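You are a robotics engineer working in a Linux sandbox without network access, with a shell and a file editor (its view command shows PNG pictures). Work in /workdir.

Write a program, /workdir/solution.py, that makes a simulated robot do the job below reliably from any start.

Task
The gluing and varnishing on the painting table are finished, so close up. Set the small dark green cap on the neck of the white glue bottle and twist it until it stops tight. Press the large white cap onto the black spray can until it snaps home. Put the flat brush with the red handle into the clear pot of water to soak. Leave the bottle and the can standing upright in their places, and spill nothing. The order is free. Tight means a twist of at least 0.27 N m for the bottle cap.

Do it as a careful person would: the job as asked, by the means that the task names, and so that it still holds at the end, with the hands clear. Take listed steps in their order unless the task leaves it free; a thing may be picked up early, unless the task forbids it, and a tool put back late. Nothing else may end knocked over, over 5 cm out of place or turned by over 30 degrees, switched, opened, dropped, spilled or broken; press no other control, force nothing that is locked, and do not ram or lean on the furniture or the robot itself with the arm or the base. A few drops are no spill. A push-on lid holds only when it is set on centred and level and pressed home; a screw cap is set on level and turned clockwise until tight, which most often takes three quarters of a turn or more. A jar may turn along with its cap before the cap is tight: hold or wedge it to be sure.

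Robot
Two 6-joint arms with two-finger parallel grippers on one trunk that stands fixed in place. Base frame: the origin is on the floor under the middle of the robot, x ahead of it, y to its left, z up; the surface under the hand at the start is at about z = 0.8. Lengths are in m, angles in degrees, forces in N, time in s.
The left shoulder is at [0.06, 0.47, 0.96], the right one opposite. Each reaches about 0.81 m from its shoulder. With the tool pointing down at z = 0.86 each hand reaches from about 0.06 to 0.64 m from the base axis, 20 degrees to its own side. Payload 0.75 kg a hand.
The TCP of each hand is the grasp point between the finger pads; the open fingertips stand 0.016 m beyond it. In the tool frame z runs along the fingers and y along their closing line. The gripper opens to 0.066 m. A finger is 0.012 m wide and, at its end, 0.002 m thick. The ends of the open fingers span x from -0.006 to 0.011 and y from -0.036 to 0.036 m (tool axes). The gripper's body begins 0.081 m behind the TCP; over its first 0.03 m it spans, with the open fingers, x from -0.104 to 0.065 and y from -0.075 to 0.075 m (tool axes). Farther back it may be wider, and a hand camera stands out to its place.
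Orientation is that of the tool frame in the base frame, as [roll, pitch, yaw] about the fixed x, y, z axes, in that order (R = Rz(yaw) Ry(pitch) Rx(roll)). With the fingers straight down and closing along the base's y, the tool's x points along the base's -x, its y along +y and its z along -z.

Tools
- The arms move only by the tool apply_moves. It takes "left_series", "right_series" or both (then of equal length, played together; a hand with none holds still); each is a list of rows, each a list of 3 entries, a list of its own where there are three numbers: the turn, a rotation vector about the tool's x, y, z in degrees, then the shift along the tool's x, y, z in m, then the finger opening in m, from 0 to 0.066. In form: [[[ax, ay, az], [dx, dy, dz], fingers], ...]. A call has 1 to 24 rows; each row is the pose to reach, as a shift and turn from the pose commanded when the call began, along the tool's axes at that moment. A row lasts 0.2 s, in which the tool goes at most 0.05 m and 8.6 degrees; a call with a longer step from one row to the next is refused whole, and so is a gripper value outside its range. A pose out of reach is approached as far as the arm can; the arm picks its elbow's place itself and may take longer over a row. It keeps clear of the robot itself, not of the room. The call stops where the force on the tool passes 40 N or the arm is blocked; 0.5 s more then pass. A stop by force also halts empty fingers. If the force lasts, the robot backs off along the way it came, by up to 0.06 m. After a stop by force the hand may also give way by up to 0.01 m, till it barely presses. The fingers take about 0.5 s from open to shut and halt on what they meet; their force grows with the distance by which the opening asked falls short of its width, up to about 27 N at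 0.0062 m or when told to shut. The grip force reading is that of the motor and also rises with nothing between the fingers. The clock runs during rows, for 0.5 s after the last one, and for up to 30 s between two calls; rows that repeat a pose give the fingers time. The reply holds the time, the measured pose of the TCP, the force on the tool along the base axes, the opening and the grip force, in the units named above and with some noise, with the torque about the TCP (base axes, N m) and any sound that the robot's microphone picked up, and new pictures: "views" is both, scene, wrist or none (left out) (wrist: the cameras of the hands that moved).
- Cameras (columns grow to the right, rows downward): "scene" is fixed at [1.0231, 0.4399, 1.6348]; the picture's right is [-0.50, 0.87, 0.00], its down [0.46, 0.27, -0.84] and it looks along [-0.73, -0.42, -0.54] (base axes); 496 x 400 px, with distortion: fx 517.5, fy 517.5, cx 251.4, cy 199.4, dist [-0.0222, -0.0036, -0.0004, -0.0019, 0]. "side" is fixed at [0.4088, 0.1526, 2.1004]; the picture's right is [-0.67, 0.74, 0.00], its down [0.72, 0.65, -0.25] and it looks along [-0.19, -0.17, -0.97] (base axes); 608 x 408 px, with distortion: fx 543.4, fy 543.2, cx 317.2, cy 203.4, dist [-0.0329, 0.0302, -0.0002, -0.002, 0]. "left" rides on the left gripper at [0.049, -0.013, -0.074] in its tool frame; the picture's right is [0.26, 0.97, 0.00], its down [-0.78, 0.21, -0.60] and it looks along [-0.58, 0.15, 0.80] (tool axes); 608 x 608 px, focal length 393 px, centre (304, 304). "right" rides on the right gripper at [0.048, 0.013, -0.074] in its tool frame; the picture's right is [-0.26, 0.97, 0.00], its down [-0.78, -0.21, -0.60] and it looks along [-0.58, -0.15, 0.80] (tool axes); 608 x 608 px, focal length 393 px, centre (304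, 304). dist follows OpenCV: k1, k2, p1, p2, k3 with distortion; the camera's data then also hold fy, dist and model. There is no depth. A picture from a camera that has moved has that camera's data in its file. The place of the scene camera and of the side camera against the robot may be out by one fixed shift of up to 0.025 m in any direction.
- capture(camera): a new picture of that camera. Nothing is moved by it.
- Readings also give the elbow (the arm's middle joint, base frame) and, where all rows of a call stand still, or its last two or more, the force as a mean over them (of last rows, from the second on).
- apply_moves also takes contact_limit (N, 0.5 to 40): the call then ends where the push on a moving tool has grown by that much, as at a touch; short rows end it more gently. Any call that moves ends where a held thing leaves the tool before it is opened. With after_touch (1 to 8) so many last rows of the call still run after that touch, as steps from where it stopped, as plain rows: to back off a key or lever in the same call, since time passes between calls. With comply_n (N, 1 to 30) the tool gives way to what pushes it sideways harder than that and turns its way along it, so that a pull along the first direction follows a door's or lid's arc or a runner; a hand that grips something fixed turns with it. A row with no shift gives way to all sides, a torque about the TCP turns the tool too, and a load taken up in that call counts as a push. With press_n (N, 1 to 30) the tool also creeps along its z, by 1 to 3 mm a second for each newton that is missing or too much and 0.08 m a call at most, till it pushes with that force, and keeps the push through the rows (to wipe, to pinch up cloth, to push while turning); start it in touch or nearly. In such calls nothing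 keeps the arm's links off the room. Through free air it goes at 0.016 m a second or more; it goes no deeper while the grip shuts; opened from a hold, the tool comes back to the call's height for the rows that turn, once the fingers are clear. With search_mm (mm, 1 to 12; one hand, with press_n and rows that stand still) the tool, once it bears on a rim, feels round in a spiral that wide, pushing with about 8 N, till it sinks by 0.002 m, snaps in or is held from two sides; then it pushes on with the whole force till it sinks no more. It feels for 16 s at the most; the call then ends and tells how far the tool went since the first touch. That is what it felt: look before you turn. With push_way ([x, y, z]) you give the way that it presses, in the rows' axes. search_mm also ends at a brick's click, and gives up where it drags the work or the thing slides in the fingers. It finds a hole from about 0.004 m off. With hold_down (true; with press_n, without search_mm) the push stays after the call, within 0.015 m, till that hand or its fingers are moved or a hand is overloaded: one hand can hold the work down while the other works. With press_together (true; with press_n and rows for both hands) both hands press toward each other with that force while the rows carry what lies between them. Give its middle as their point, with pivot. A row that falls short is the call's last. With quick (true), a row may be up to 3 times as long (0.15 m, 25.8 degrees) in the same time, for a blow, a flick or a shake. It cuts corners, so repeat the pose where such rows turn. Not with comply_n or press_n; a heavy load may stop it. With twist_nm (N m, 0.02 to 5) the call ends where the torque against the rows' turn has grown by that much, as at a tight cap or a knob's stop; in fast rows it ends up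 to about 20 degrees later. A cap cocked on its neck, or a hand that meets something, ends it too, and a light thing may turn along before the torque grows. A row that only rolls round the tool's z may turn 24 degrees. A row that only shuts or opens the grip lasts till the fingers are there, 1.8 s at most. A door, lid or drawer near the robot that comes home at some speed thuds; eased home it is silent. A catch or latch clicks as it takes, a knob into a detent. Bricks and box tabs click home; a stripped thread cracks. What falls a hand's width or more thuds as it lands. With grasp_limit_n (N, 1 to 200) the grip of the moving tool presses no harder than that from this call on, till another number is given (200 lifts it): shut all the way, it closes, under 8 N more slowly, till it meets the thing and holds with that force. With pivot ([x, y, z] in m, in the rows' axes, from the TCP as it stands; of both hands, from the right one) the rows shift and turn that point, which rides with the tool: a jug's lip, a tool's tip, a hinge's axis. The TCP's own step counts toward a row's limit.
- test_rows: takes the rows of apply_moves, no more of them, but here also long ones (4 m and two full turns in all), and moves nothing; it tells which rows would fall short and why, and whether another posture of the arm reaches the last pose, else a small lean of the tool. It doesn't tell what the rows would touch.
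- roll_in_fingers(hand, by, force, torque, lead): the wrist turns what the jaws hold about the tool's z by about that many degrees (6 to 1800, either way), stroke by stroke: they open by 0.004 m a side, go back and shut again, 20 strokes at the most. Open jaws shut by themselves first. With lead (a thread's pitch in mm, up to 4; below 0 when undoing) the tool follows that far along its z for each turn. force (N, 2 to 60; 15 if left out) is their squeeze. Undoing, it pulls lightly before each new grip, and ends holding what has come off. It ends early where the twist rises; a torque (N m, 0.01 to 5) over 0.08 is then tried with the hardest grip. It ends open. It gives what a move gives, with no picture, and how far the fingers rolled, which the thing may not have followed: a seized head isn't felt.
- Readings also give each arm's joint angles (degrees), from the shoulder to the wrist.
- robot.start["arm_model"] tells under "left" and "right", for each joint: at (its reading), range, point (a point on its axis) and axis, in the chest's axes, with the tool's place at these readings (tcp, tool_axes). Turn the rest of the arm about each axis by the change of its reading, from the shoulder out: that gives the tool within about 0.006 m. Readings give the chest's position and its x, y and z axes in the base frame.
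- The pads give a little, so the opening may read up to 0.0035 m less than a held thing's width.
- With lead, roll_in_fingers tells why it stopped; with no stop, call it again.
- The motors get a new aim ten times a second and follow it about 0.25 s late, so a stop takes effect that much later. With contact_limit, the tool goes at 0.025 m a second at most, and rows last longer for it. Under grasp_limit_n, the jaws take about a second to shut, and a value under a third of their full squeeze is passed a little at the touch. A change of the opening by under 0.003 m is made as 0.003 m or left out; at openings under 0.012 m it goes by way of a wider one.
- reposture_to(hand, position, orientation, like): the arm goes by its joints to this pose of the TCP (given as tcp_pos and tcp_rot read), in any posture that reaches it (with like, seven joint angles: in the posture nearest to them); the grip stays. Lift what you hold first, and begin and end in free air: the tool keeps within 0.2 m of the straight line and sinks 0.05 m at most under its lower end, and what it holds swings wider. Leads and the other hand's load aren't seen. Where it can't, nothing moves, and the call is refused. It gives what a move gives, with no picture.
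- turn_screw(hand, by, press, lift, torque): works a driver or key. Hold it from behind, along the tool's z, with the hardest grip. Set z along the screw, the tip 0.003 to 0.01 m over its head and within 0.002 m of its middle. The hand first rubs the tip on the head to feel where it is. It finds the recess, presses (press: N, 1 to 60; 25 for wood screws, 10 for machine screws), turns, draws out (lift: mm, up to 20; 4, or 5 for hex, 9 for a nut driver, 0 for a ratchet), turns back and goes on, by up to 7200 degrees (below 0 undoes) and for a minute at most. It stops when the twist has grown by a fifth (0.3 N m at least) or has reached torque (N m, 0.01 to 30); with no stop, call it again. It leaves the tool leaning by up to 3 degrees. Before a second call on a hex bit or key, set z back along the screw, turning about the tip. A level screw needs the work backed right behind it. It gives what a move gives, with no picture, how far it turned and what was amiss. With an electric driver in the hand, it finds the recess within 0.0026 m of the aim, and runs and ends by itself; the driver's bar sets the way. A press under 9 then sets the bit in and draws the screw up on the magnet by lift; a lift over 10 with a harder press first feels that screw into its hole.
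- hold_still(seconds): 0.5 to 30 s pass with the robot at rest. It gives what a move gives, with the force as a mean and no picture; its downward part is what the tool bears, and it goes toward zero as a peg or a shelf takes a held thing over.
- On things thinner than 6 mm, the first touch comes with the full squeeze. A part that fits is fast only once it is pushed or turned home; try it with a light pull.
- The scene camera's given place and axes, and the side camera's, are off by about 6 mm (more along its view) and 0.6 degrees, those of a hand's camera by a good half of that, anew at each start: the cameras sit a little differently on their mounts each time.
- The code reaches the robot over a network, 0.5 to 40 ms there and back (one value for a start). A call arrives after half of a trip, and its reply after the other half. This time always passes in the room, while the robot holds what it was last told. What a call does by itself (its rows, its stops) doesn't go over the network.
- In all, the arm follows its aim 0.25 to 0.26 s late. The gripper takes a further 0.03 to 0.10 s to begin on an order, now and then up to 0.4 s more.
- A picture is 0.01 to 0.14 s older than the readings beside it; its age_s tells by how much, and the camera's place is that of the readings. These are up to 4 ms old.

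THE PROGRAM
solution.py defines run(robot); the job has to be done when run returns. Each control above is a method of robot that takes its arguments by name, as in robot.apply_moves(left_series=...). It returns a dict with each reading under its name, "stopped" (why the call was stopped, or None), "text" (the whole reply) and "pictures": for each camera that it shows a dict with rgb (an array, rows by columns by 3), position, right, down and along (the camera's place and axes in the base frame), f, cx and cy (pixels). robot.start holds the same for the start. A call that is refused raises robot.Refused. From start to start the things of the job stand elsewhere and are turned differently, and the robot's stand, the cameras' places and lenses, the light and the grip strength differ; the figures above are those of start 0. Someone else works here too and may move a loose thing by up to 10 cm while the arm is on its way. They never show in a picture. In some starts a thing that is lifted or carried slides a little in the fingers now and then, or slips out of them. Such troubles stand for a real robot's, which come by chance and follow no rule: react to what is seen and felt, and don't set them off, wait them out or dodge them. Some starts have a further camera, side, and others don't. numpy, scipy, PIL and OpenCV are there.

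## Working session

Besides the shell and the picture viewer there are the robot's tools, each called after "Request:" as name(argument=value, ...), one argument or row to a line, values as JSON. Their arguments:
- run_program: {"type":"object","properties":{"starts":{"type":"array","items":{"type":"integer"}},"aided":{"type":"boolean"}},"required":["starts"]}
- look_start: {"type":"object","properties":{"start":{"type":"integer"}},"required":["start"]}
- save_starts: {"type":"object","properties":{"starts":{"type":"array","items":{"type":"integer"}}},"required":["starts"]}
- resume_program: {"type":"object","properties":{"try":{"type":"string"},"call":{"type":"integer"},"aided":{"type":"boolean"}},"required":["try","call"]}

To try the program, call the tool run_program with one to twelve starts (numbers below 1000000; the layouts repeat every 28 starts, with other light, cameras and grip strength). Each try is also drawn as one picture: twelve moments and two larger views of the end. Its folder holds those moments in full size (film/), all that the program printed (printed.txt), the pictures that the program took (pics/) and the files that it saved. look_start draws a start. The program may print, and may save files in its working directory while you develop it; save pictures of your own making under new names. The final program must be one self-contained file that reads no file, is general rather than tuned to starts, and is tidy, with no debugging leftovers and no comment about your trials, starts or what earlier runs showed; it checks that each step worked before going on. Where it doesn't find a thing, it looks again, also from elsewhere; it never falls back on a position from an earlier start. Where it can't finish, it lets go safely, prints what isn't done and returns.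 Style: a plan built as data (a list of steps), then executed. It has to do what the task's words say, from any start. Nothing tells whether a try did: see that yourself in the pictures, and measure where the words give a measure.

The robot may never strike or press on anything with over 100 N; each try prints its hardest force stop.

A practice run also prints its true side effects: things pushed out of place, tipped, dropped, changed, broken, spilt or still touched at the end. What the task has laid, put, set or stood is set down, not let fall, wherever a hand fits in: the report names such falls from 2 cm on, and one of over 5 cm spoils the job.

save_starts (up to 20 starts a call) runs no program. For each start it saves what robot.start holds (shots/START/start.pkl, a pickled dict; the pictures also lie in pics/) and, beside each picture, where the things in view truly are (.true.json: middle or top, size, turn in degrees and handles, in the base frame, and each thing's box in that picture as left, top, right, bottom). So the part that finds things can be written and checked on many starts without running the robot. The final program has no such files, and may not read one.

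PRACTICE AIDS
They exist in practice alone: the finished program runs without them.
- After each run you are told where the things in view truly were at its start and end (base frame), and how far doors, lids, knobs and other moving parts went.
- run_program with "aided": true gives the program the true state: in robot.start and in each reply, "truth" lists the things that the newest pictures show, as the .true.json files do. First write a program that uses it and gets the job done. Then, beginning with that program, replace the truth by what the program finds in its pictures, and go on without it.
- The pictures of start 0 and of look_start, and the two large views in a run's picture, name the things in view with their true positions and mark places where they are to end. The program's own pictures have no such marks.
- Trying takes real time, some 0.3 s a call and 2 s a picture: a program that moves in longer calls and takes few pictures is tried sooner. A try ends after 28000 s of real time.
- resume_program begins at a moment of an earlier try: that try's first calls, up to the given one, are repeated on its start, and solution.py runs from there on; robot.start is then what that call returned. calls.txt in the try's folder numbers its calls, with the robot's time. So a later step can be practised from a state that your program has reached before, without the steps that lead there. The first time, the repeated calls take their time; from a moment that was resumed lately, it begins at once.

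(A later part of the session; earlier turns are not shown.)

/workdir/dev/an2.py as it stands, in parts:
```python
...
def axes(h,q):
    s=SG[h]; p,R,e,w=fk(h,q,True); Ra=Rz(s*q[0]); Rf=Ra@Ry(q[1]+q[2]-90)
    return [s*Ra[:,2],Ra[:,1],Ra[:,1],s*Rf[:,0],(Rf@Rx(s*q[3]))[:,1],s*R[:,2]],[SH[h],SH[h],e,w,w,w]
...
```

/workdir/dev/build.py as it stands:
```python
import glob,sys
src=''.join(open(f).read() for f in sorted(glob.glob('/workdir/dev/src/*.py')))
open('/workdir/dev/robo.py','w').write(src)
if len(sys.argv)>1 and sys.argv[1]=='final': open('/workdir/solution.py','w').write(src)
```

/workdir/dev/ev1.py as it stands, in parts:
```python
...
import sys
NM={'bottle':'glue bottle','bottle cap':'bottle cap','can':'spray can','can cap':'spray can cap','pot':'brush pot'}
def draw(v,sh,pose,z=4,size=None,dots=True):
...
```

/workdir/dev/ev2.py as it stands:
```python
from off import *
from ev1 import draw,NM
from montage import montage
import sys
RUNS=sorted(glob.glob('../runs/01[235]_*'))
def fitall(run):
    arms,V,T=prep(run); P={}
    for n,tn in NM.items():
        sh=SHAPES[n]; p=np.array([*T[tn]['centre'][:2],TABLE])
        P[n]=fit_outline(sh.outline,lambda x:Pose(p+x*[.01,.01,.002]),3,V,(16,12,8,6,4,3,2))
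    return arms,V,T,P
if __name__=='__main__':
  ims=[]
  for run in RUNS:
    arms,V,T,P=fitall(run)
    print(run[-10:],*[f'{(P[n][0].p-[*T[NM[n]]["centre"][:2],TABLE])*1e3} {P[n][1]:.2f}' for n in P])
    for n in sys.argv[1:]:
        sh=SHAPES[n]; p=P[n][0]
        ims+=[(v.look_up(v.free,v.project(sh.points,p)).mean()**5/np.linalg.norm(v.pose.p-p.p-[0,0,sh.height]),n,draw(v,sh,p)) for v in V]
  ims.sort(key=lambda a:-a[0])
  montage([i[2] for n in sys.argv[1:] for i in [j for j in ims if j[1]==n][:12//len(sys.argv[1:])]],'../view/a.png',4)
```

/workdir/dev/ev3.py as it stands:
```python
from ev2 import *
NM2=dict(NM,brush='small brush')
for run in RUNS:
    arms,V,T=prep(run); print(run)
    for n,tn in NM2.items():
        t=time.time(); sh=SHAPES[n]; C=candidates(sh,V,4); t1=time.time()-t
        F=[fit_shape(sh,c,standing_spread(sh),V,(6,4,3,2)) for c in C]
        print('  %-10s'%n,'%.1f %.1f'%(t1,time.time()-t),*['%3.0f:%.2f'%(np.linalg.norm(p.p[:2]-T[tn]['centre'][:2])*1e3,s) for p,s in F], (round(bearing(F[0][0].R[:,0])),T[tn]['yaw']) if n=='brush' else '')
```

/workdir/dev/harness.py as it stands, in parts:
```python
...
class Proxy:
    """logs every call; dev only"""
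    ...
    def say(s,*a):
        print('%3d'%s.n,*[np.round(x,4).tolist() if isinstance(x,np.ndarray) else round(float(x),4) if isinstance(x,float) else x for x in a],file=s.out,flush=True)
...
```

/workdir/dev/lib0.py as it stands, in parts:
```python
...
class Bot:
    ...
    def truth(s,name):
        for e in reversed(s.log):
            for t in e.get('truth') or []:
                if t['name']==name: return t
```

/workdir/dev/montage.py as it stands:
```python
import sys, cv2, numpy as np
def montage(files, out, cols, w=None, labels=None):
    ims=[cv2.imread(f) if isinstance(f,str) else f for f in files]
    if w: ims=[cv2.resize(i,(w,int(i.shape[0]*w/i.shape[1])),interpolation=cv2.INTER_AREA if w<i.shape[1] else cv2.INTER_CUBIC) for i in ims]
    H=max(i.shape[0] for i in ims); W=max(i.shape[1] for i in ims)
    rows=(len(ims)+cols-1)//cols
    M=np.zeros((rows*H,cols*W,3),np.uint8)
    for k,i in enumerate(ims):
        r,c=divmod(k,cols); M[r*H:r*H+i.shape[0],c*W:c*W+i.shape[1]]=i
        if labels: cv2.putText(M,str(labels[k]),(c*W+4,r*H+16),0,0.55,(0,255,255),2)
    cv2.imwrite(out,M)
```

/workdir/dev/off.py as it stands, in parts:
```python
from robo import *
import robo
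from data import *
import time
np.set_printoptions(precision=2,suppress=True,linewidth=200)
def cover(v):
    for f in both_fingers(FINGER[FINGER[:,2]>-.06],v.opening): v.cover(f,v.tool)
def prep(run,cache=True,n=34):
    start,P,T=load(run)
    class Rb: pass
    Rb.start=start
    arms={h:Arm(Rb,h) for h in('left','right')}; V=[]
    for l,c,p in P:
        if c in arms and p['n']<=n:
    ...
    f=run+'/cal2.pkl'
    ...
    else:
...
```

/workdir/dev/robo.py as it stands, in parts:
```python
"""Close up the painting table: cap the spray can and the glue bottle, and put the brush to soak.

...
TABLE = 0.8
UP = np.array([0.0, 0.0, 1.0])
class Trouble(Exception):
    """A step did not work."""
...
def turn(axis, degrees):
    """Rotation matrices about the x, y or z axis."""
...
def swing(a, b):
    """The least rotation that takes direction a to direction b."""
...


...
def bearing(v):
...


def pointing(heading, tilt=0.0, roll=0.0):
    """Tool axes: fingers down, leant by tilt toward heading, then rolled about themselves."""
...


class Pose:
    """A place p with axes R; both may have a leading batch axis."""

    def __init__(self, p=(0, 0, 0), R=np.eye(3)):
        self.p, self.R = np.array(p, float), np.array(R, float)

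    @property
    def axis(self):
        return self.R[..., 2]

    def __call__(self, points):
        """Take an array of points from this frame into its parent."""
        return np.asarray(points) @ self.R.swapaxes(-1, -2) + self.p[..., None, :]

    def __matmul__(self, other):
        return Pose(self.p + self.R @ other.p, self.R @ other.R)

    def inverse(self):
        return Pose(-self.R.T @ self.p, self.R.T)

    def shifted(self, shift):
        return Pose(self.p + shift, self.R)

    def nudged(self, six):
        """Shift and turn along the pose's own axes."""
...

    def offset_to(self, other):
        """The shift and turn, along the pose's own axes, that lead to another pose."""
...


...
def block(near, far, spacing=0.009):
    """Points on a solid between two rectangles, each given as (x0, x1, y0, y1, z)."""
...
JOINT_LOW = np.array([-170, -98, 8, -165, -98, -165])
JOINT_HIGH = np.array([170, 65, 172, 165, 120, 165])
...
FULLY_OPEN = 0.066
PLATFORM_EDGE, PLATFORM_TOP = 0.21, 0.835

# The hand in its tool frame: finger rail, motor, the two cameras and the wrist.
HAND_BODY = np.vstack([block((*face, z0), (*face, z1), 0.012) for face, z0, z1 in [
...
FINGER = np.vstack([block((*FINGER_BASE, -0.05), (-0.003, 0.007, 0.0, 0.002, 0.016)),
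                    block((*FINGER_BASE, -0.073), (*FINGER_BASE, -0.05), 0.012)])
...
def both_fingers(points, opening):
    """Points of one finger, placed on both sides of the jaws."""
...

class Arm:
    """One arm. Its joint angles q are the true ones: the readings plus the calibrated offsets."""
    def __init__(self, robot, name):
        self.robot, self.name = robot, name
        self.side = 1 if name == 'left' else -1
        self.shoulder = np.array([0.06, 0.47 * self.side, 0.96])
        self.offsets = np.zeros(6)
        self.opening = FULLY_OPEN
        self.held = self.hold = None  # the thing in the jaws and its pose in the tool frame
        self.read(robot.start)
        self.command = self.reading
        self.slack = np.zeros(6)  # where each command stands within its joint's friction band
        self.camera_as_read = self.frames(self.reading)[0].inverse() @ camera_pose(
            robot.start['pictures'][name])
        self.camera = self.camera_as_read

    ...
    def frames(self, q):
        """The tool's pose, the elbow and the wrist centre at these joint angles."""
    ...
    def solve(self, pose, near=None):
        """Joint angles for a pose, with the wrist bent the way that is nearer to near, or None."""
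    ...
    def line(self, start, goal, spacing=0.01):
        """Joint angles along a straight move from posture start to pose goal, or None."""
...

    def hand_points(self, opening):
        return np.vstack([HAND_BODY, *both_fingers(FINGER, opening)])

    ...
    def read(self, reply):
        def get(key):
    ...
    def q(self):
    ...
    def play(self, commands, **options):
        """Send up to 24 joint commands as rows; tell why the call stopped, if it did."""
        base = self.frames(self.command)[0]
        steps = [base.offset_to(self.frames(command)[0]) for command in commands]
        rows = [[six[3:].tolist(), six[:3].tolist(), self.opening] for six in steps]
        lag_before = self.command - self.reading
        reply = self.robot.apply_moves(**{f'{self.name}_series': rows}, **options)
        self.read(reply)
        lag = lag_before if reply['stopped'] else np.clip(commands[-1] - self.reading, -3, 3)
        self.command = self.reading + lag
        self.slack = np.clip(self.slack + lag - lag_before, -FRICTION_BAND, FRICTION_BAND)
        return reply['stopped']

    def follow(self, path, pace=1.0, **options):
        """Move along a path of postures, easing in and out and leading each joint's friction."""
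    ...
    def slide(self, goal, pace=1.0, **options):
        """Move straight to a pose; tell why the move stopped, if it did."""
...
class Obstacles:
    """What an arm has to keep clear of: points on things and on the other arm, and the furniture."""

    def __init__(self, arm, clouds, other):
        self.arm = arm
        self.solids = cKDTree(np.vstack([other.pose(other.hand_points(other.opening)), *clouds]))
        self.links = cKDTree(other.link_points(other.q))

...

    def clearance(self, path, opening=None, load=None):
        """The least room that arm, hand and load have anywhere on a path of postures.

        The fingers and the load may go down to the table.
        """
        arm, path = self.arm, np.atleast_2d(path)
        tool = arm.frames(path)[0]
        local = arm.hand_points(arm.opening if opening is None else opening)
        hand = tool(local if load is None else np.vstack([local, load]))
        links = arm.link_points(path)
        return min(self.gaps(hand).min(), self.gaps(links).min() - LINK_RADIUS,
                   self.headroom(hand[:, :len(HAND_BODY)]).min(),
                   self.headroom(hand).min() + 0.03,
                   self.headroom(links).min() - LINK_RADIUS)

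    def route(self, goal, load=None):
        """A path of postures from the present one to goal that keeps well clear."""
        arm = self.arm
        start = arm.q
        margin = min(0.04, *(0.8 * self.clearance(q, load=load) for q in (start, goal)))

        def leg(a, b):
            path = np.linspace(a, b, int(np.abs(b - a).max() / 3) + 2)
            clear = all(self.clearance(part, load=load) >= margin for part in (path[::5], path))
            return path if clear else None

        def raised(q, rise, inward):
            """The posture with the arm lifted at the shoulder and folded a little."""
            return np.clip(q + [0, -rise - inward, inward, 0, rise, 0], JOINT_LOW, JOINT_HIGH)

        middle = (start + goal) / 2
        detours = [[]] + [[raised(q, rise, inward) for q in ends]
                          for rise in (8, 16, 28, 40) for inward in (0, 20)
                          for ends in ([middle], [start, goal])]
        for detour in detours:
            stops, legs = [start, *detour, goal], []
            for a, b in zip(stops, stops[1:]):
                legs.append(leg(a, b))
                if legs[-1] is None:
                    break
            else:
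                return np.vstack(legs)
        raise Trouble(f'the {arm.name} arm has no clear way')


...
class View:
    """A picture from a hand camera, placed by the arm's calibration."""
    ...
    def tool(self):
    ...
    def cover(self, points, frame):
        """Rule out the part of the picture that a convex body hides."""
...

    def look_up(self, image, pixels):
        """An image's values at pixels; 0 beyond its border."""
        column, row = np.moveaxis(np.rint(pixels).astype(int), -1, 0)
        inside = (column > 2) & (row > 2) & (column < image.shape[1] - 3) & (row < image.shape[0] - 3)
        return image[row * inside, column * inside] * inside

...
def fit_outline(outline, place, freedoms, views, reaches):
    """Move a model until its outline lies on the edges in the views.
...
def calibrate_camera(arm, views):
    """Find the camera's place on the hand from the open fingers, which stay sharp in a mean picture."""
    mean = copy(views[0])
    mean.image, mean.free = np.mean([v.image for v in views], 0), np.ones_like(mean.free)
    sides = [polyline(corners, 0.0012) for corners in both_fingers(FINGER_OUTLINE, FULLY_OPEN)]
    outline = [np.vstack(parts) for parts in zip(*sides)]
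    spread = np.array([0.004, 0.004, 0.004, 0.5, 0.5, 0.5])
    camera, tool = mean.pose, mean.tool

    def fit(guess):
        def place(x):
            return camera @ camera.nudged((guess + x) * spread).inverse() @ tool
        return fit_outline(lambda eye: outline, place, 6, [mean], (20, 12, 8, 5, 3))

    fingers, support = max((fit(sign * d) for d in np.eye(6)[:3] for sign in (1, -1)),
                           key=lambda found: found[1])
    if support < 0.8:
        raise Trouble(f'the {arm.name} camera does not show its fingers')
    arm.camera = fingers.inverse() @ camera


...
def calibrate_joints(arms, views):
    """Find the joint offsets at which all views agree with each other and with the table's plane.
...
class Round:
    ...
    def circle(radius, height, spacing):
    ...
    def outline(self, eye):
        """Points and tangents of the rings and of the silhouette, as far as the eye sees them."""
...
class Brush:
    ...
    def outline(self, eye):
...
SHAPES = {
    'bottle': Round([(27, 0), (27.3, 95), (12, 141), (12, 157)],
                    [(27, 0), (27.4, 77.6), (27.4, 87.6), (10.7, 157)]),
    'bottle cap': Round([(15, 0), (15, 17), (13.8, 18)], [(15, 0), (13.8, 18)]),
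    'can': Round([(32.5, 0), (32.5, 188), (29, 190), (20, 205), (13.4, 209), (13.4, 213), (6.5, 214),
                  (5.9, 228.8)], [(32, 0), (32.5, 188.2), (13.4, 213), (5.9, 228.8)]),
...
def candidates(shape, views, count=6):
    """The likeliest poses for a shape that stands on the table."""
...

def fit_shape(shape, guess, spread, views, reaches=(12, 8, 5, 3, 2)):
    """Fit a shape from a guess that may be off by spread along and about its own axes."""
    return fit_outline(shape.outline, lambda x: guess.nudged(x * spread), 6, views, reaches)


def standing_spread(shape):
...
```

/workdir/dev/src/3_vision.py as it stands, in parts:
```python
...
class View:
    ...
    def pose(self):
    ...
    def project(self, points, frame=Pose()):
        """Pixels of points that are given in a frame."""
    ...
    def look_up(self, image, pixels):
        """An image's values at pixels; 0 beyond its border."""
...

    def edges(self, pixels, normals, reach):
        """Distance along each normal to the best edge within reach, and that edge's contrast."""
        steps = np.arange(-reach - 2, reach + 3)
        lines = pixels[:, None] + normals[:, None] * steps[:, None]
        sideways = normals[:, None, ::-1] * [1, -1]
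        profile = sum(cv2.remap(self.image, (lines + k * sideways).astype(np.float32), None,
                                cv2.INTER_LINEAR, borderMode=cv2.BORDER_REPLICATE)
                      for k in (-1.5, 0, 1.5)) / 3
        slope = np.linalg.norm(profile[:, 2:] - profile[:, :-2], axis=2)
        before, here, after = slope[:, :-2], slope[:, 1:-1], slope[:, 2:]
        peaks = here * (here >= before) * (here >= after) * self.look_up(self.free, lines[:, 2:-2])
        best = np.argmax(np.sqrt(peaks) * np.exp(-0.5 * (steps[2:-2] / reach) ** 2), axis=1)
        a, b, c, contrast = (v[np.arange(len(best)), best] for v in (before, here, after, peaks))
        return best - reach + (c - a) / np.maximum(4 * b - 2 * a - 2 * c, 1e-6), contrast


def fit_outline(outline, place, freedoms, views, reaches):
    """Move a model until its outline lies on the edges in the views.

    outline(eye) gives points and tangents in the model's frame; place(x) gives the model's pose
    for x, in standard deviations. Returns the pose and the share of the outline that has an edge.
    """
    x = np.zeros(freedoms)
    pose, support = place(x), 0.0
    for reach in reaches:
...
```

```bash
cd /workdir/dev; python - <<'E'
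s=open('src/3_vision.py').read()
a=s.index("    def edges(self"); b=s.index("def fit_outline")
s=s[:a]+'''    def edges(self, pixels, normals, reach):
        """Distance along each normal to the best edge within reach, and that edge's contrast.

        Only edges that run square to the normal count.
        """
        steps = np.arange(-reach - 2, reach + 3)
        lines = pixels[:, None] + normals[:, None] * steps[:, None]
        sideways = normals[:, None, ::-1] * [1, -1]
        profiles = np.array([cv2.remap(self.image, (lines + k * sideways).astype(np.float32), None,
                                       cv2.INTER_LINEAR, borderMode=cv2.BORDER_REPLICATE)
                             for k in (-1.5, 0, 1.5)])
        slope = np.linalg.norm((profiles[:, :, 2:] - profiles[:, :, :-2]).mean(0), axis=2)
        skew = np.linalg.norm(profiles[2] - profiles[0], axis=2)[:, 2:-2] / 1.5
        before, here, after = slope[:, :-2], slope[:, 1:-1], slope[:, 2:]
        peaks = ((here >= before) & (here >= after) & (skew < 0.45 * here)) * here
        peaks = peaks * self.look_up(self.free, lines[:, 2:-2])
        best = np.argmax(np.sqrt(peaks) * np.exp(-0.5 * (steps[2:-2] / reach) ** 2), axis=1)
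        a, b, c, contrast = (v[np.arange(len(best)), best] for v in (before, here, after, peaks))
        return best - reach + (c - a) / np.maximum(4 * b - 2 * a - 2 * c, 1e-6), contrast


'''+s[b:]
open('src/3_vision.py','w').write(s)
E
python build.py; python ev3.py | awk 'NR<=7 || NR>28'; python - <<'E'
import sys; sys.path.insert(0,'/workdir/dev')
from ev2 import *
NM2=dict(NM,brush='small brush')
# single-view support: true place against places shifted by 3-10 cm
rng=np.random.default_rng(0); S={n:([],[]) for n in NM2}
for run in RUNS:
    arms,V,T=prep(run)
    for n,tn in NM2.items():
        sh=SHAPES[n]; p=fit_shape(sh,Pose([*T[tn]['centre'][:2],TABLE],turn('z',T[tn]['yaw'])),standing_spread(sh)*2,V,(16,12,8,5,3))[0]
        for v in V:
            for k in (0,1):
                g=p.shifted(turn('z',rng.uniform(0,360))[:,0]*rng.uniform(.03,.1)*k)
                if v.look_up(v.free,v.project(sh.points,g)).mean()>.7 and np.linalg.norm(v.pose.p-g.p)<.6:
                    S[n][k].append(fit_shape(sh,g,standing_spread(sh),[v])[1])
for n,(a,b) in S.items(): print(n,len(a),np.percentile(a,[0,10,50]),len(b),np.percentile(b,[50,90,100]))
E
```

```text
../runs/012_start0
  bottle     1.6 2.0   1:0.76 510:0.24 413:0.23 300:0.20 
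  bottle cap 0.8 1.1   2:0.67 350:0.24 396:0.18 272:0.22 
  can        1.6 2.1   1:0.56 260:0.19 332:0.17  26:0.20 
  can cap    0.8 1.2   2:0.68 104:0.32 504:0.26 233:0.29 
  pot        1.2 1.8   2:0.53 237:0.17 218:0.17 239:0.19 
  brush      5.2 5.5   2:0.62 494:0.42  76:0.40 464:0.29 (-90, -90.0)
../runs/015_start4
  bottle     1.2 1.5   2:0.76 363:0.26 325:0.16 247:0.17 
  bottle cap 0.6 0.8   1:0.79 409:0.27 126:0.28 312:0.23 
  can        1.2 1.7   4:0.56 307:0.17 357:0.16 228:0.18 
  can cap    0.6 0.8   2:0.86 196:0.34 738:0.22 771:0.20 
  pot        1.1 1.5   3:0.54 210:0.21 621:0.19 625:0.18 
  brush      4.7 5.0   2:0.63  46:0.34  63:0.34 306:0.44 (-66, -67.0)
../runs/015_start5
  bottle     1.6 2.0   6:0.72 518:0.24 315:0.27 716:0.22 
  bottle cap 0.8 1.2   6:0.83 119:0.32 143:0.24 415:0.28 
  can        1.7 2.3   8:0.59 391:0.17 283:0.20 335:0.19 
  can cap    0.8 1.3   9:0.74 105:0.43 231:0.31 601:0.24 
  pot        1.3 1.8   8:0.61 241:0.20 199:0.19 545:0.12 
  brush      5.2 5.5   9:0.61 458:0.47 380:0.50 347:0.39 (180, 179.0)
bottle 43 [0.6  0.66 0.8 ] 44 [0.19 0.26 0.49]
bottle cap 40 [0.16 0.71 0.83] 43 [0.22 0.29 0.35]
can 35 [0.45 0.65 0.71] 36 [0.18 0.3  0.4 ]
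can cap 34 [0.27 0.84 0.92] 24 [0.15 0.22 0.31]
pot 47 [0.28 0.48 0.62] 45 [0.17 0.24 0.32]
brush 50 [0.25 0.5  0.68] 53 [0.29 0.38 0.53]
```

```bash
cd /workdir/dev; python - <<'E'
s=open('src/5_things.py').read()
s=s[:s.index("def fit_shape")]
s+='''def fit_shape(shape, frame, spread, views, offset=Pose()):
    """Fit a shape that lies at an offset from a frame, which may be off by spread in its own axes."""
    return fit_outline(shape.outline, lambda x: frame.nudged(x * spread) @ offset, 6, views,
                       (16, 10, 6, 4, 3, 2))


def best_fit(fits):
    return max(fits, key=lambda fit: fit[1])


'''
open('src/5_things.py','w').write(s)
s=open('src/4_calibration.py').read()
s=s.replace('''    fingers, support = max((fit(sign * d) for d in np.eye(6)[:3] for sign in (1, -1)),
                           key=lambda found: found[1])
    if support < 0.8:''','''    fingers, support = best_fit(fit(sign * d) for d in np.eye(6)[:3] for sign in (1, -1))
    if support < 0.7:''')
open('src/4_calibration.py','w').write(s)
s=open('src/2_arm.py').read()
s=s.replace('''    def hand_points(self, opening):''','''    def at_ease(self, q):
        """Whether postures keep away from the joints' limits and from a straight wrist or elbow."""
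        return bool(np.all((q > JOINT_LOW + [6, 6, 22, 6, 6, 6]) & (q < JOINT_HIGH - 6))
                    and np.all(np.abs(q[..., 4]) > 12))

    def hand_points(self, opening):''')
s=s.replace('''    @property
    def pose(self):
        return self.frames(self.q)[0]

    # Motion''','''    @property
    def pose(self):
        return self.frames(self.q)[0]

    @property
    def load(self):
        """Points of the held thing in the tool frame."""
        return self.hold(self.held.shape.points) if self.held else np.zeros((0, 3))

    # Motion''')
s=s.replace('''    def __init__(self, arm, clouds, other):
        self.arm = arm
''','''    def __init__(self, arm, clouds, other):
        self.arm, self.opening, self.load = arm, arm.opening, arm.load
''')
s=s.replace("def clearance(self, path, opening=None, load=None):","def clearance(self, path):")
s=s.replace('''        local = arm.hand_points(arm.opening if opening is None else opening)
        hand = tool(local if load is None else np.vstack([local, load]))
''','''        hand = tool(np.vstack([arm.hand_points(self.opening), self.load]))
''')
s=s.replace("def route(self, goal, load=None):","def route(self, goal):").replace("self.clearance(q, load=load)","self.clearance(q)").replace("self.clearance(part, load=load)","self.clearance(part)")
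s=s.replace('''    def route(self, goal):''','''    def rate(self, poses, near=None):
        """The first posture and the clearance of a straight move through poses, or None."""
        arm = self.arm
        path = [arm.solve(poses[0], near)]
        for pose in poses[1:]:
            leg = None if path[-1] is None else arm.line(path[-1], pose, 0.025)
            path.extend([None] if leg is None else leg[1:])
        if path[-1] is None or not arm.at_ease(np.array(path)):
            return None
        return path[0], self.clearance(path)

    def choose(self, options, near=None):
        """Of (cost, poses) pairs, the cheap one with ample room: its poses and its first posture."""
        best, best_score = None, -np.inf
        for cost, poses in sorted(options, key=lambda option: option[0]):
            if AMPLE_ROOM - cost <= best_score:
                break
            posture, room = self.rate(poses, near) or (None, 0)
            if room > LEAST_ROOM and min(room, AMPLE_ROOM) - cost > best_score:
                best, best_score = (poses, posture), min(room, AMPLE_ROOM) - cost
        if best is None:
            raise Trouble(f'the {self.arm.name} hand has no room to work')
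        return best

    def route(self, goal):''')
s=s.replace("PLATFORM_EDGE, PLATFORM_TOP = 0.21, 0.835\n","PLATFORM_EDGE, PLATFORM_TOP = 0.21, 0.835\nLEAST_ROOM, AMPLE_ROOM = 0.007, 0.025\n")
s=s.replace('''        self.read(reply)
        lag = lag''','''        self.read(reply)
        self.report = reply['text']
        lag = lag''')
s=s.replace('''        self.held = self.hold = None''','''        self.report = ''
        self.held = self.hold = None''')
open('src/2_arm.py','w').write(s)
E
cat > src/6_scene.py <<'E'
# ---------------------------------------------------------------- the scene

SURVEY = np.array([[72, 14, 50, -26, 114, -10], [52, -8, 90, -30, 102, -42],
                   [60, -28, 104, -28, 95, -62], [2, -30, 100, 25, 98, -85],
                   [10, 13, 58, 31, 108, -125], [28, 15, 55, 31, 112, 100],
                   [30, -20, 92, 0, 106, 45]], float)
PARKED = SURVEY[-1]
WORK_AREA = block((0.25, 0.55, -0.3, 0.3, 0), (0.25, 0.55, -0.3, 0.3, 0), 0.02)
SEEN, SURELY_SEEN = 0.4, 0.55  # shares of an outline that have to lie on edges


class Thing:
    def __init__(self, name):
        self.name, self.shape = name, SHAPES[name]
        self.pose = None
        self.base = None  # the thing that it has been put on or into, and rides with


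class Scene:
    """Where the things and the arms are, and how to look for them and get to them."""

    def __init__(self, robot):
        self.robot = robot
        self.arms = self.left, self.right = Arm(robot, 'left'), Arm(robot, 'right')
        self.things = {name: Thing(name) for name in SHAPES}

    def pose_of(self, thing):
        for arm in self.arms:
            if arm.held is thing:
                return arm.pose @ arm.hold
        return self.pose_of(thing.base) @ thing.pose if thing.base else thing.pose

    def cloud(self, thing):
        pose = self.pose_of(thing)
        return pose(thing.shape.points) if pose else WORK_AREA + UP * (TABLE + thing.shape.height)

    def others(self, *things):
        """All things but these and what rides on them."""
        return [other for other in self.things.values()
                if other not in things and (other.base is None or other.base not in things)]

    def obstacles(self, arm, *spared):
        clouds = [self.cloud(thing) for thing in self.others(arm.held, *spared)]
        return Obstacles(arm, clouds, self.left if arm is self.right else self.right)

    def travel(self, arm, posture):
        stopped = arm.follow(self.obstacles(arm).route(posture))
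        if stopped:
            raise Trouble(f'the {arm.name} arm was stopped: {stopped}')

    # Looking

    def snap(self, arm):
        view = View(arm, self.robot.capture(camera=arm.name)['pictures'][arm.name])
        view.cover_fingers()
        return view

    def unhidden(self, view, thing):
        """A copy of the view without the things that stand between the camera and this one."""
        def distance(other):
            return np.linalg.norm((self.pose_of(other).p - view.pose.p)[:2])

        view = copy(view)
        view.free = view.free.copy()
        for other in self.others(thing):
            pose = self.pose_of(other)
            if pose and not other.shape.clear and (other is view.arm.held or (
                    thing.pose and other.shape.height > 0.1 and distance(other) < distance(thing))):
                view.cover(other.shape.points, pose)
        return view

    def locate(self, thing, views):
        """Find a thing that stands on the table; tell whether it was seen."""
        spread = np.array([0.005, 0.005, 0.002, 0, 0, 3 * (len(thing.shape.yaws) > 1)])
        views = [self.unhidden(view, thing) for view in views]
        guesses = candidates(thing.shape, views) + [thing.pose] * bool(thing.pose)
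        pose, support = best_fit(fit_shape(thing.shape, guess, spread, views) for guess in guesses)
        stayed = thing.pose and np.linalg.norm(pose.p - thing.pose.p) < 0.008
        if support < (SEEN if stayed or len(views) > 2 else SURELY_SEEN):
            return False
        thing.pose = pose
        return True

    def look_around(self, arm):
        views = []
        for posture in SURVEY:
            self.travel(arm, posture)
            views.append(self.snap(arm))
        return views

    def survey(self):
        """Look at the table from all sides, calibrate the arms and find every thing."""
        views = [View(arm, self.robot.start['pictures'][arm.name]) for arm in self.arms]
        self.travel(self.right, PARKED)
        for arm in self.arms:
            views += self.look_around(arm)
            calibrate_camera(arm, [view for view in views if view.arm is arm])
        for view in views:
            view.cover_fingers()
        calibrate_joints(self.arms, views)
        missing = [name for name, thing in self.things.items() if not self.locate(thing, views)]
        if missing:
            raise Trouble('did not find the ' + ', the '.join(missing))

    def search(self, arm, thing):
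        """Look for a thing all over the table, and bring the other loose things up to date."""
        views = self.look_around(arm)
        for other in self.others(thing, self.left.held, self.right.held):
            if not other.base:
                self.locate(other, views)
        if not self.locate(thing, views):
            raise Trouble(f'did not find the {thing.name}')

    def vantage(self, arm, thing, goal, near):
        """A posture close to goal from which the hand's camera sees the top of a thing."""
        mask = View(arm, self.robot.start['pictures'][arm.name])
        mask.cover_fingers()
        if arm.held:
            mask.cover(arm.load, mask.tool)
        top = thing.pose(np.vstack([points for points, _ in thing.shape.marks
                                    if points[0, 2] > thing.shape.height - 0.045]))
        options = []
        for shift in VANTAGE_SHIFTS:
            pose = goal @ Pose(shift)
            share = mask.look_up(mask.free, mask.project(top, mask.tool @ pose.inverse())).mean()
            options.append((0.15 * (1 - share) + 0.2 * np.linalg.norm(shift), [pose]))
        return self.obstacles(arm).choose(options, near)[1]

    def approach(self, arm, thing, plan):
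        """Go close to a thing and make sure of its place.

        plan() gives the poses of the work at the thing, and the posture for the first of them.
        They are returned for the place where the thing was last seen.
        """
        for _ in range(5):
            (poses, posture), before = plan(), thing.pose
            self.travel(arm, self.vantage(arm, thing, poses[0], posture))
            if not self.locate(thing, [self.snap(arm)]):
                self.search(arm, thing)
            elif not has_moved(before, thing.pose):
                return [thing.pose @ before.inverse() @ pose for pose in poses]
        raise Trouble(f'could not make sure where the {thing.name} is')

    # Handling

    def grip(self, arm, thing, plan, opening, width):
        """Close the jaws on a thing. plan() gives a pose just short of it and the grasp."""
        arm.jaws(opening)
        short, grasp = self.approach(arm, thing, plan)
        arm.reach(short, 0.6)
        before = thing.pose
        if not self.locate(thing, [self.snap(arm)]) or has_moved(before, thing.pose):
            raise Trouble(f'the {thing.name} is no longer there')
        short, grasp = (thing.pose @ before.inverse() @ pose for pose in (short, grasp))
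        arm.reach(short, 0.3, 0.0005)
        arm.slide(grasp, 0.25)
        if np.linalg.norm(arm.pose.p - grasp.p) > 0.005:
            raise Trouble(f'the fingers did not get round the {thing.name}')
        arm.jaws(0.0)
        if not width - 0.006 < arm.width < width + 0.004:
            raise Trouble(f'the jaws missed the {thing.name}')
        arm.held, arm.hold = thing, arm.pose.inverse() @ thing.pose

    def check_hold(self, arm):
        """See how the held thing sits in the jaws now."""
        view = self.snap(arm)
        spread = np.array([0.004, 0.001, 0.004, 1, 6, 1])
        pose, support = best_fit(
            fit_shape(arm.held.shape, view.tool.nudged(guess * spread), spread, [view], arm.hold)
            for guess in SLIPS)
        if support < SEEN:
            raise Trouble(f'the {arm.held.name} does not sit properly in the jaws')
        arm.hold = view.tool.inverse() @ pose


VANTAGE_SHIFTS = [np.array([x, y, -back]) for back in (0.025, 0.05, 0.08, 0.12)
                  for x in np.arange(-0.1, 0.05, 0.02) for y in np.arange(-0.12, 0.13, 0.03)]
SLIPS = [np.zeros(6)] + [1.5 * sign * np.eye(6)[k] for k in (0, 2, 4) for sign in (1, -1)]


def has_moved(before, after):
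    step = before.offset_to(after)
    return np.linalg.norm(step[:3]) > 0.008 or np.linalg.norm(step[3:]) > 5


E
python - <<'E'
s=open('/workdir/dev/src/3_vision.py').read()
s=s.replace('''    def look_up(self''','''    def cover_fingers(self):
        self.free = np.ones_like(self.free)
        for finger in both_fingers(FINGER[FINGER[:, 2] > -0.06], self.opening):
            self.cover(finger, self.tool)

    def look_up(self''')
open('/workdir/dev/src/3_vision.py','w').write(s)
E
cat > dbg.py <<'E'
"""dev hooks: logs estimates against the truth, checkpoints"""
import robo,pickle,os,time,traceback,numpy as np,cv2
from robo import *
from harness import Proxy
NM={'bottle':'glue bottle','bottle cap':'bottle cap','can':'spray can','can cap':'spray can cap','pot':'brush pot','brush':'small brush'}
def tr(r,name):
    t=r.truth.get(NM[name]); return t and (t['centre'],t.get('yaw'),t.get('tilt'))
def hook(r):
    last={}
    bf=robo.best_fit
    def best_fit(fits):
        o=bf(fits); last['fit']=o; return o
    robo.best_fit=best_fit
    loc=Scene.locate
    def locate(s,thing,views,*a,**k):
        b=thing.pose; ok=loc(s,thing,views,*a,**k); p,sup=last['fit']; t=tr(r,thing.name)
        r.say('locate',thing.name,len(views),ok,'sup',round(sup,2),'p',p.p,'moved',None if b is None else np.round((p.p-b.p)*1e3,1),'err',t and np.round((p.p[:2]-t[0][:2])*1e3,1))
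        if len(views)==1: overlay(r,views[0],thing.shape,p,'loc_'+thing.name)
        return ok
    Scene.locate=locate
    ch=Scene.check_hold
    def check_hold(s,arm,*a,**k):
        b=arm.hold; n=arm.held.name
        try: return ch(s,arm,*a,**k)
        finally:
            p,sup=last['fit']; h=last['view'].tool.inverse()@p
            r.say('hold',n,'sup',round(sup,2),'p',np.round(h.p*1e3,1),'axis',np.round(np.degrees(h.axis[:2]),1),'change',np.round((h.p-b.p)*1e3,1),'w',arm.width,'truth',tr(r,n))
            overlay(r,last['view'],SHAPES[n],p,'hold_'+n)
    Scene.check_hold=check_hold
    sn=Scene.snap
    def snap(s,arm):
        last['view']=sn(s,arm); return last['view']
    Scene.snap=snap
    re=Arm.reach
    def reach(s,goal,*a,**k):
        n=r.n; o=re(s,goal,*a,**k); e=goal.offset_to(s.pose)
        r.say('reach',s.name,goal.p,'calls',r.n-n,'err',np.round(e[:3]*1e3,1),np.round(e[3:],1),'q',np.round(s.q)); return o
    Arm.reach=reach
    jw=Arm.jaws
    def jaws(s,o,**k):
        jw(s,o,**k); r.say('jaws',s.name,o,'->',s.width,'at',s.pose.p)
    Arm.jaws=jaws
def overlay(r,v,sh,pose,tag):
    im=v.rgb[...,::-1].copy(); im[v.free==0]=im[v.free==0]//2+np.uint8([60,0,0])
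    uv=v.project(sh.outline((pose.inverse()@v.pose).p)[0],pose)
    for u in uv.clip(-1e4,1e4): cv2.circle(im,tuple(int(k) for k in np.rint(u*8)),9,(0,0,255),-1,cv2.LINE_AA,3)
    os.makedirs('ov',exist_ok=True); cv2.imwrite('ov/%03d_%s.jpg'%(r.n,tag.replace(' ','_')),im)
def save(r,S):
    a=[x.robot for x in S.arms]; S.robot=None
    for x in S.arms: x.robot=None
    pickle.dump((S,r.n,r.start,r.truth),open('ck_%03d.pkl'%r.n,'wb')); S.robot=r
    for x in S.arms: x.robot=r
    r.say('checkpoint',r.n)
def restore(r,f):
    S,r.n,r.start,r.truth=pickle.load(open(f,'rb')); S.robot=r
    for x in S.arms: x.robot=r
    return S
def state(r,a,*names):
    r.say('   ',a.name,'p',a.pose.p,'F',a.force,'M',a.moment,'w',a.width,'q6',round(a.q[5],1),*[tr(r,n) for n in names])
def guard(r,f):
    try: f()
    except Exception: r.say(traceback.format_exc())
    r.save()
E
python build.py
cat > ../solution.py <<'E'
import sys,time; sys.path.insert(0,'/workdir/dev')
from dbg import *
def run(robot):
    r=Proxy(robot); hook(r)
    def go():
        S=Scene(r); S.survey(); r.play=None; R=S.right; R.jaws(.066); save(r,S)
        cap,can=S.things['can cap'],S.things['can']
        def plan():
            p=cap.pose.p+UP*(.054-.012); b=bearing(p-R.shoulder); O=S.obstacles(R,cap)
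            return O.choose([(abs(d)*5e-5,[Pose(p+UP*.033,pointing(b+d)),Pose(p,pointing(b+d))]) for d in range(-150,151,15)])
        S.grip(R,cap,plan,.066,.064); state(r,R,'can cap')
        S.check_hold(R)
        R.slide(R.pose.shifted(UP*.04),.5); S.check_hold(R); save(r,S)
        def plan2():
            p=can.pose.p+UP*(.229+.01); b=bearing(p-R.shoulder); O=S.obstacles(R,can); o=[]
            for d in range(-150,151,15):
                M=pointing(b+d); M=swing(M@R.hold.axis,UP)@M; g=Pose(p-M@R.hold.p,M)
                o.append((abs(d)*5e-5,[g,g.shifted(-UP*.04)]))
            return O.choose(o)
        a,b=S.approach(R,can,plan2); S.check_hold(R)
        R.reach(a,.6,.0007); S.snap(S.left); S.snap(R); state(r,R,'can cap','can'); R.jaws(0); save(r,S)
    guard(r,go)
E
```

```text
(no output)
```

Request:
run_program(
  starts=[1],
  aided=true,
)

```text
start 1: the program ran to its end; ended at 100 s after 46 calls; force stops 1, the hardest at 46 N; side effects: spray matt/cap is still touched; picture: runs/018_start1/film.png
truly, at the start (base frame, m): glue bottle middle [0.396, 0.223, 0.878], turned 85.0 degrees; spray can middle [0.415, -0.164, 0.905], turned -87.0 degrees; small brush middle [0.321, -0.005, 0.805], turned 90.0 degrees; brush pot middle [0.404, 0.009, 0.86], turned -3.0 degrees; spray nozzle middle [0.415, -0.164, 1.022], slid to -0.0 (shut 0.0, open 0.003); bottle cap middle [0.29, 0.18, 0.809], turned -90.0 degrees; spray can cap middle [0.31, -0.26, 0.827], turned -90.0 degrees
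truly, at the end (base frame, m): glue bottle middle [0.396, 0.223, 0.878], turned 85.0 degrees; spray can middle [0.415, -0.164, 0.905], turned -87.0 degrees; small brush middle [0.321, -0.005, 0.805], turned 90.0 degrees; brush pot middle [0.404, 0.009, 0.86], turned -3.0 degrees; spray can cap middle [0.311, -0.26, 0.827], turned -90.0 degrees; spray nozzle middle [0.415, -0.164, 1.022], slid to -0.0 (shut 0.0, open 0.003); bottle cap middle [0.29, 0.18, 0.809], turned -90.0 degrees
truly, parts that move: spray nozzle slides from 0 (shut) to 3 (open) mm: -0 at the start, -0 to -0 on the way, -0 at the end
```

```bash
cd /workdir/runs/018_start1; cat dev.txt; cat > /workdir/dev/mo.py <<'E'
import sys,glob
from montage import montage
fs=[f for a in sys.argv[1:] for f in sorted(glob.glob(a))]
montage(fs,'/workdir/view/a.png',min(len(fs),3 if len(fs)<=6 else 4),w=None if len(fs)<=3 else 480 if len(fs)<=6 else 400,labels=[f.split('/')[-1][:-4] for f in fs])
E
python /workdir/dev/mo.py 'ov/*'
```

```text
 33 locate bottle 16 True sup 0.76 p [0.3951, 0.2245, 0.8001] moved None err [-0.9, 1.5]
 33 locate bottle cap 16 True sup 0.85 p [0.2889, 0.1808, 0.8001] moved None err [-1.1, 0.8]
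 33 locate can 16 True sup 0.63 p [0.4148, -0.1622, 0.7999] moved None err [-0.2, 1.8]
 33 locate can cap 16 True sup 0.89 p [0.3102, -0.2589, 0.7998] moved None err [0.2, 1.1]
 33 locate pot 16 True sup 0.56 p [0.4036, 0.0102, 0.8018] moved None err [-0.4, 1.2]
 33 locate brush 16 True sup 0.68 p [0.3206, -0.0059, 0.8009] moved None err [-0.4, -0.9]
 34 jaws right 0.066 -> 0.066 at [0.2721, -0.3466, 1.1573]
 34 checkpoint 34
 35 jaws right 0.066 -> 0.066 at [0.272, -0.3466, 1.1574]
 37 locate can cap 1 True sup 0.78 p [0.3108, -0.2595, 0.7973] moved [0.6, -0.5, -2.5] err [0.8, 0.5]
 39 reach right [0.3108, -0.2595, 0.8723] calls 2 err [-0.4, -0.7, 1.3] [0.1, -0.1, -0.0] q [40.0, 6.0, 122.0, -0.0, 53.0, 45.0]
 40 locate can cap 1 True sup 0.72 p [0.3106, -0.2595, 0.7975] moved [-0.2, 0.0, 0.2] err [0.6, 0.5]
 45 reach right [0.3106, -0.2595, 0.8725] calls 5 err [0.3, 0.1, 0.7] [-0.3, 0.3, 0.6] q [40.0, 5.0, 122.0, 1.0, 53.0, 45.0]
 46    >> apply_moves ['stops so far: 1, the hardest at 46 N', 'stopped in row 6 (right hand): the force on the tool passed its limit at 46 N (the readings are from after the stop); the commanded pose is now the measured one']
 46 Traceback (most recent call last):
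  File "/workdir/dev/dbg.py", line 61, in guard
    try: f()
         ~^^
  File "solution.py", line 11, in go
    S.grip(R,cap,plan,.066,.064); state(r,R,'can cap')
    ~~~~~~^^^^^^^^^^^^^^^^^^^^^^
  File "/workdir/dev/robo.py", line 915, in grip
    raise Trouble(f'the fingers did not get round the {thing.name}')
robo.Trouble: the fingers did not get round the can cap
```

View /workdir/view/a.png

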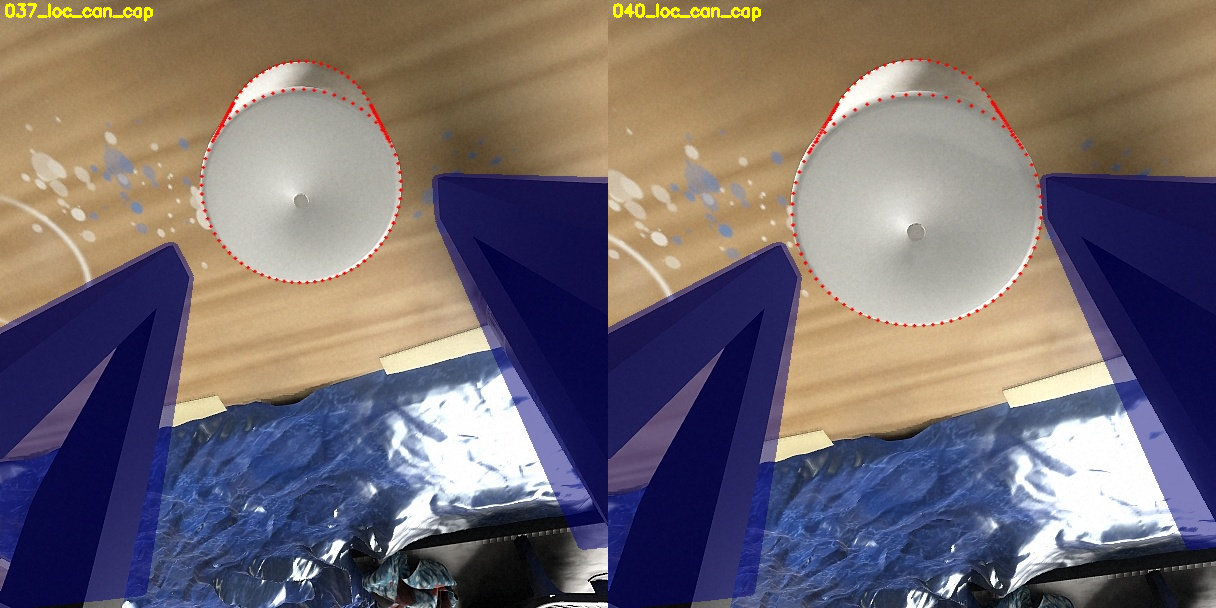

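```bash
cd /workdir/dev; python - <<'E'
from dbg import *
np.set_printoptions(precision=4,suppress=True)
S,n,start,truth=pickle.load(open('../runs/018_start1/ck_034.pkl','rb')); R=S.right
log=pickle.load(open('../runs/018_start1/log.pkl','rb'))
for e in log[38:]:
    if 'right_tcp_pos' in e:
        R.read(e); print(e['n'],R.pose.p,R.force,R.moment,R.width,len(e['kw']['right_series']),np.array(e['kw']['right_series'][-1][1]),[t['centre'] for t in e.get('truth',[]) if t['name']=='spray can cap'])
print([np.round(r[1],4).tolist() for r in log[-1]['kw']['right_series']]); print(log[-1].keys())
for s in range(0,40,4):
    import json,glob
    for f in glob.glob(f'../shots/{s}/pics/*scene.true.json'):
        j=json.load(open(f)); j=j if isinstance(j,list) else j.get('things',j)
        print(s,[t['size'] for t in j if t['name']=='spray can cap'],end=' ')
E
ls ../runs/018_start1/film
```

```text
38 [ 0.309  -0.2576  0.8714] [1.3 3.5 7. ] [-0.24  0.35  0.01] 0.066 3 [-0.0014 -0.0013  0.0279] [[0.31, -0.26, 0.827]]
39 [ 0.3112 -0.2602  0.8711] [ 1.5  2.4 -1.9] [ 0.08 -0.25  0.04] 0.066 1 [-0.0035 -0.0002 -0.006 ] [[0.31, -0.26, 0.827]]
41 [ 0.3102 -0.2608  0.8713] [ 1.9  1.1 -7.4] [ 0.14 -0.35  0.07] 0.066 1 [-0.      0.0015 -0.006 ] [[0.31, -0.26, 0.827]]
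42 [ 0.3101 -0.2589  0.8713] [ 2.9  4.4 -4.6] [-0.34  0.25  0.07] 0.066 2 [-0.001   0.0022 -0.    ] [[0.31, -0.26, 0.827]]
43 [ 0.3113 -0.2584  0.8717] [ 4.7  3.9 -5. ] [ 0.01  0.1  -0.12] 0.066 2 [-0.0006 -0.0004 -0.    ] [[0.31, -0.26, 0.827]]
44 [ 0.3112 -0.2599  0.8717] [ 2.   1.9 -7.7] [ 0.33 -0.26 -0.11] 0.066 2 [ 0.0011 -0.0016 -0.    ] [[0.31, -0.26, 0.827]]
45 [ 0.3103 -0.2593  0.8719] [ 4.6  4.2 -6.3] [-0.03 -0.11  0.04] 0.066 2 [ 0.0007  0.0004 -0.    ] [[0.31, -0.26, 0.827]]
46 [ 0.3114 -0.2584  0.8693] [-1.1  0.   5.3] [-0.15 -0.23 -0.04] 0.066 8 [ 0.003  -0.0027  0.0431] [[0.311, -0.26, 0.827]]
[[0.0026, -0.0024, 0.0125], [0.0026, -0.0024, 0.0157], [0.0027, -0.0024, 0.0206], [0.0028, -0.0025, 0.0269], [0.0028, -0.0026, 0.0331], [0.0029, -0.0026, 0.0381], [0.0029, -0.0027, 0.0412], [0.003, -0.0027, 0.0431]]
dict_keys(['stopped', 'text', 'time_s', 'left_tcp_pos', 'left_tcp_rot', 'left_wrist_force', 'left_moment', 'left_gripper_width', 'left_grasp_force', 'left_joint angles', 'left_elbow', 'right_tcp_pos', 'right_tcp_rot', 'right_wrist_force', 'right_moment', 'right_gripper_width', 'right_grasp_force', 'right_joint angles', 'right_elbow', "right joints allow a turn about the tool's z of", 'chest position', 'chest axes', 'stops so far', 'stopped in row 6 (right hand)', 'truth', 'pictures', 'call', 'n', 'kw'])
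0 [[0.067, 0.066, 0.054]] 4 [[0.067, 0.066, 0.054]] 8 [[0.067, 0.066, 0.054]] 12 [[0.067, 0.066, 0.054]] 16 [[0.067, 0.066, 0.054]] 20 [[0.067, 0.066, 0.054]] 24 [[0.067, 0.066, 0.054]] 28 [[0.067, 0.066, 0.054]] 32 [[0.067, 0.066, 0.054]] 36 [[0.067, 0.066, 0.054]] 00_0s.png
01_8s.png
02_13s.png
03_24s.png
04_30s.png
05_39s.png
06_47s.png
07_56s.png
08_61s.png
09_93s.png
10_99s.png
11_100s.png
```

```bash
cd /workdir; cat > solution.py <<'E'
import sys,time; sys.path.insert(0,'/workdir/dev')
from dbg import *
def run(robot):
    r=Proxy(robot); hook(r)
    def go():
        S=restore(r,'/workdir/runs/018_start1/ck_034.pkl'); R=S.right
        cap,can=S.things['can cap'],S.things['can']
        p=cap.pose.p+UP*(.054-.012); b=bearing(p-R.shoulder); g=Pose(p,pointing(b))
        S.travel(R,R.solve(g@Pose([.028,0,-.05])))
        R.reach(g@Pose([.028,0,-.035])); R.reach(g@Pose([.028,0,0]),.3); state(r,R,'can cap')
        S.locate(cap,[S.snap(R)])
        for x in (.018,.010,.004,0,-.004):
            R.slide(g@Pose([x,0,0]),.2); r.say(g.offset_to(R.pose)[:3]*1e3); state(r,R,'can cap'); S.locate(cap,[S.snap(R)])
        R.jaws(0); R.held,R.hold=cap,R.pose.inverse()@cap.pose; S.check_hold(R)
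        R.slide(R.pose.shifted(UP*.03),.4); S.check_hold(R); state(r,R,'can cap'); save(r,S)
    guard(r,go)
E
```

```text
(no output)
```

Request:
resume_program(
  try="runs/018_start1",
  call=34,
  aided=true,
)

```text
start 1: the program ran to its end; ended at 106 s after 22 calls; force stops 0; side effects: spray matt/cap is still touched; spray matt is still touched; picture: runs/019_start1/film.png
truly, at the start (base frame, m): glue bottle middle [0.396, 0.223, 0.878], turned 85.0 degrees; spray can middle [0.415, -0.164, 0.905], turned -87.0 degrees; small brush middle [0.321, -0.005, 0.805], turned 90.0 degrees; brush pot middle [0.404, 0.009, 0.86], turned -3.0 degrees; spray nozzle middle [0.415, -0.164, 1.022], slid to -0.0 (shut 0.0, open 0.003); bottle cap middle [0.29, 0.18, 0.809], turned -90.0 degrees; spray can cap middle [0.31, -0.26, 0.827], turned -90.0 degrees
truly, at the end (base frame, m): glue bottle middle [0.396, 0.223, 0.878], turned 85.0 degrees; spray can middle [0.42, -0.16, 0.907], turned -87.0 degrees; small brush middle [0.321, -0.005, 0.805], turned 90.0 degrees; brush pot middle [0.404, 0.009, 0.86], turned -3.0 degrees; spray can cap middle [0.31, -0.26, 0.856], turned -90.0 degrees; spray nozzle middle [0.425, -0.156, 1.023], slid to -0.0 (shut 0.0, open 0.003); bottle cap middle [0.29, 0.18, 0.809], turned -90.0 degrees
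truly, parts that move: spray nozzle slides from 0 (shut) to 3 (open) mm: -0 at the start, -0 to -0 on the way, -0 at the end
```

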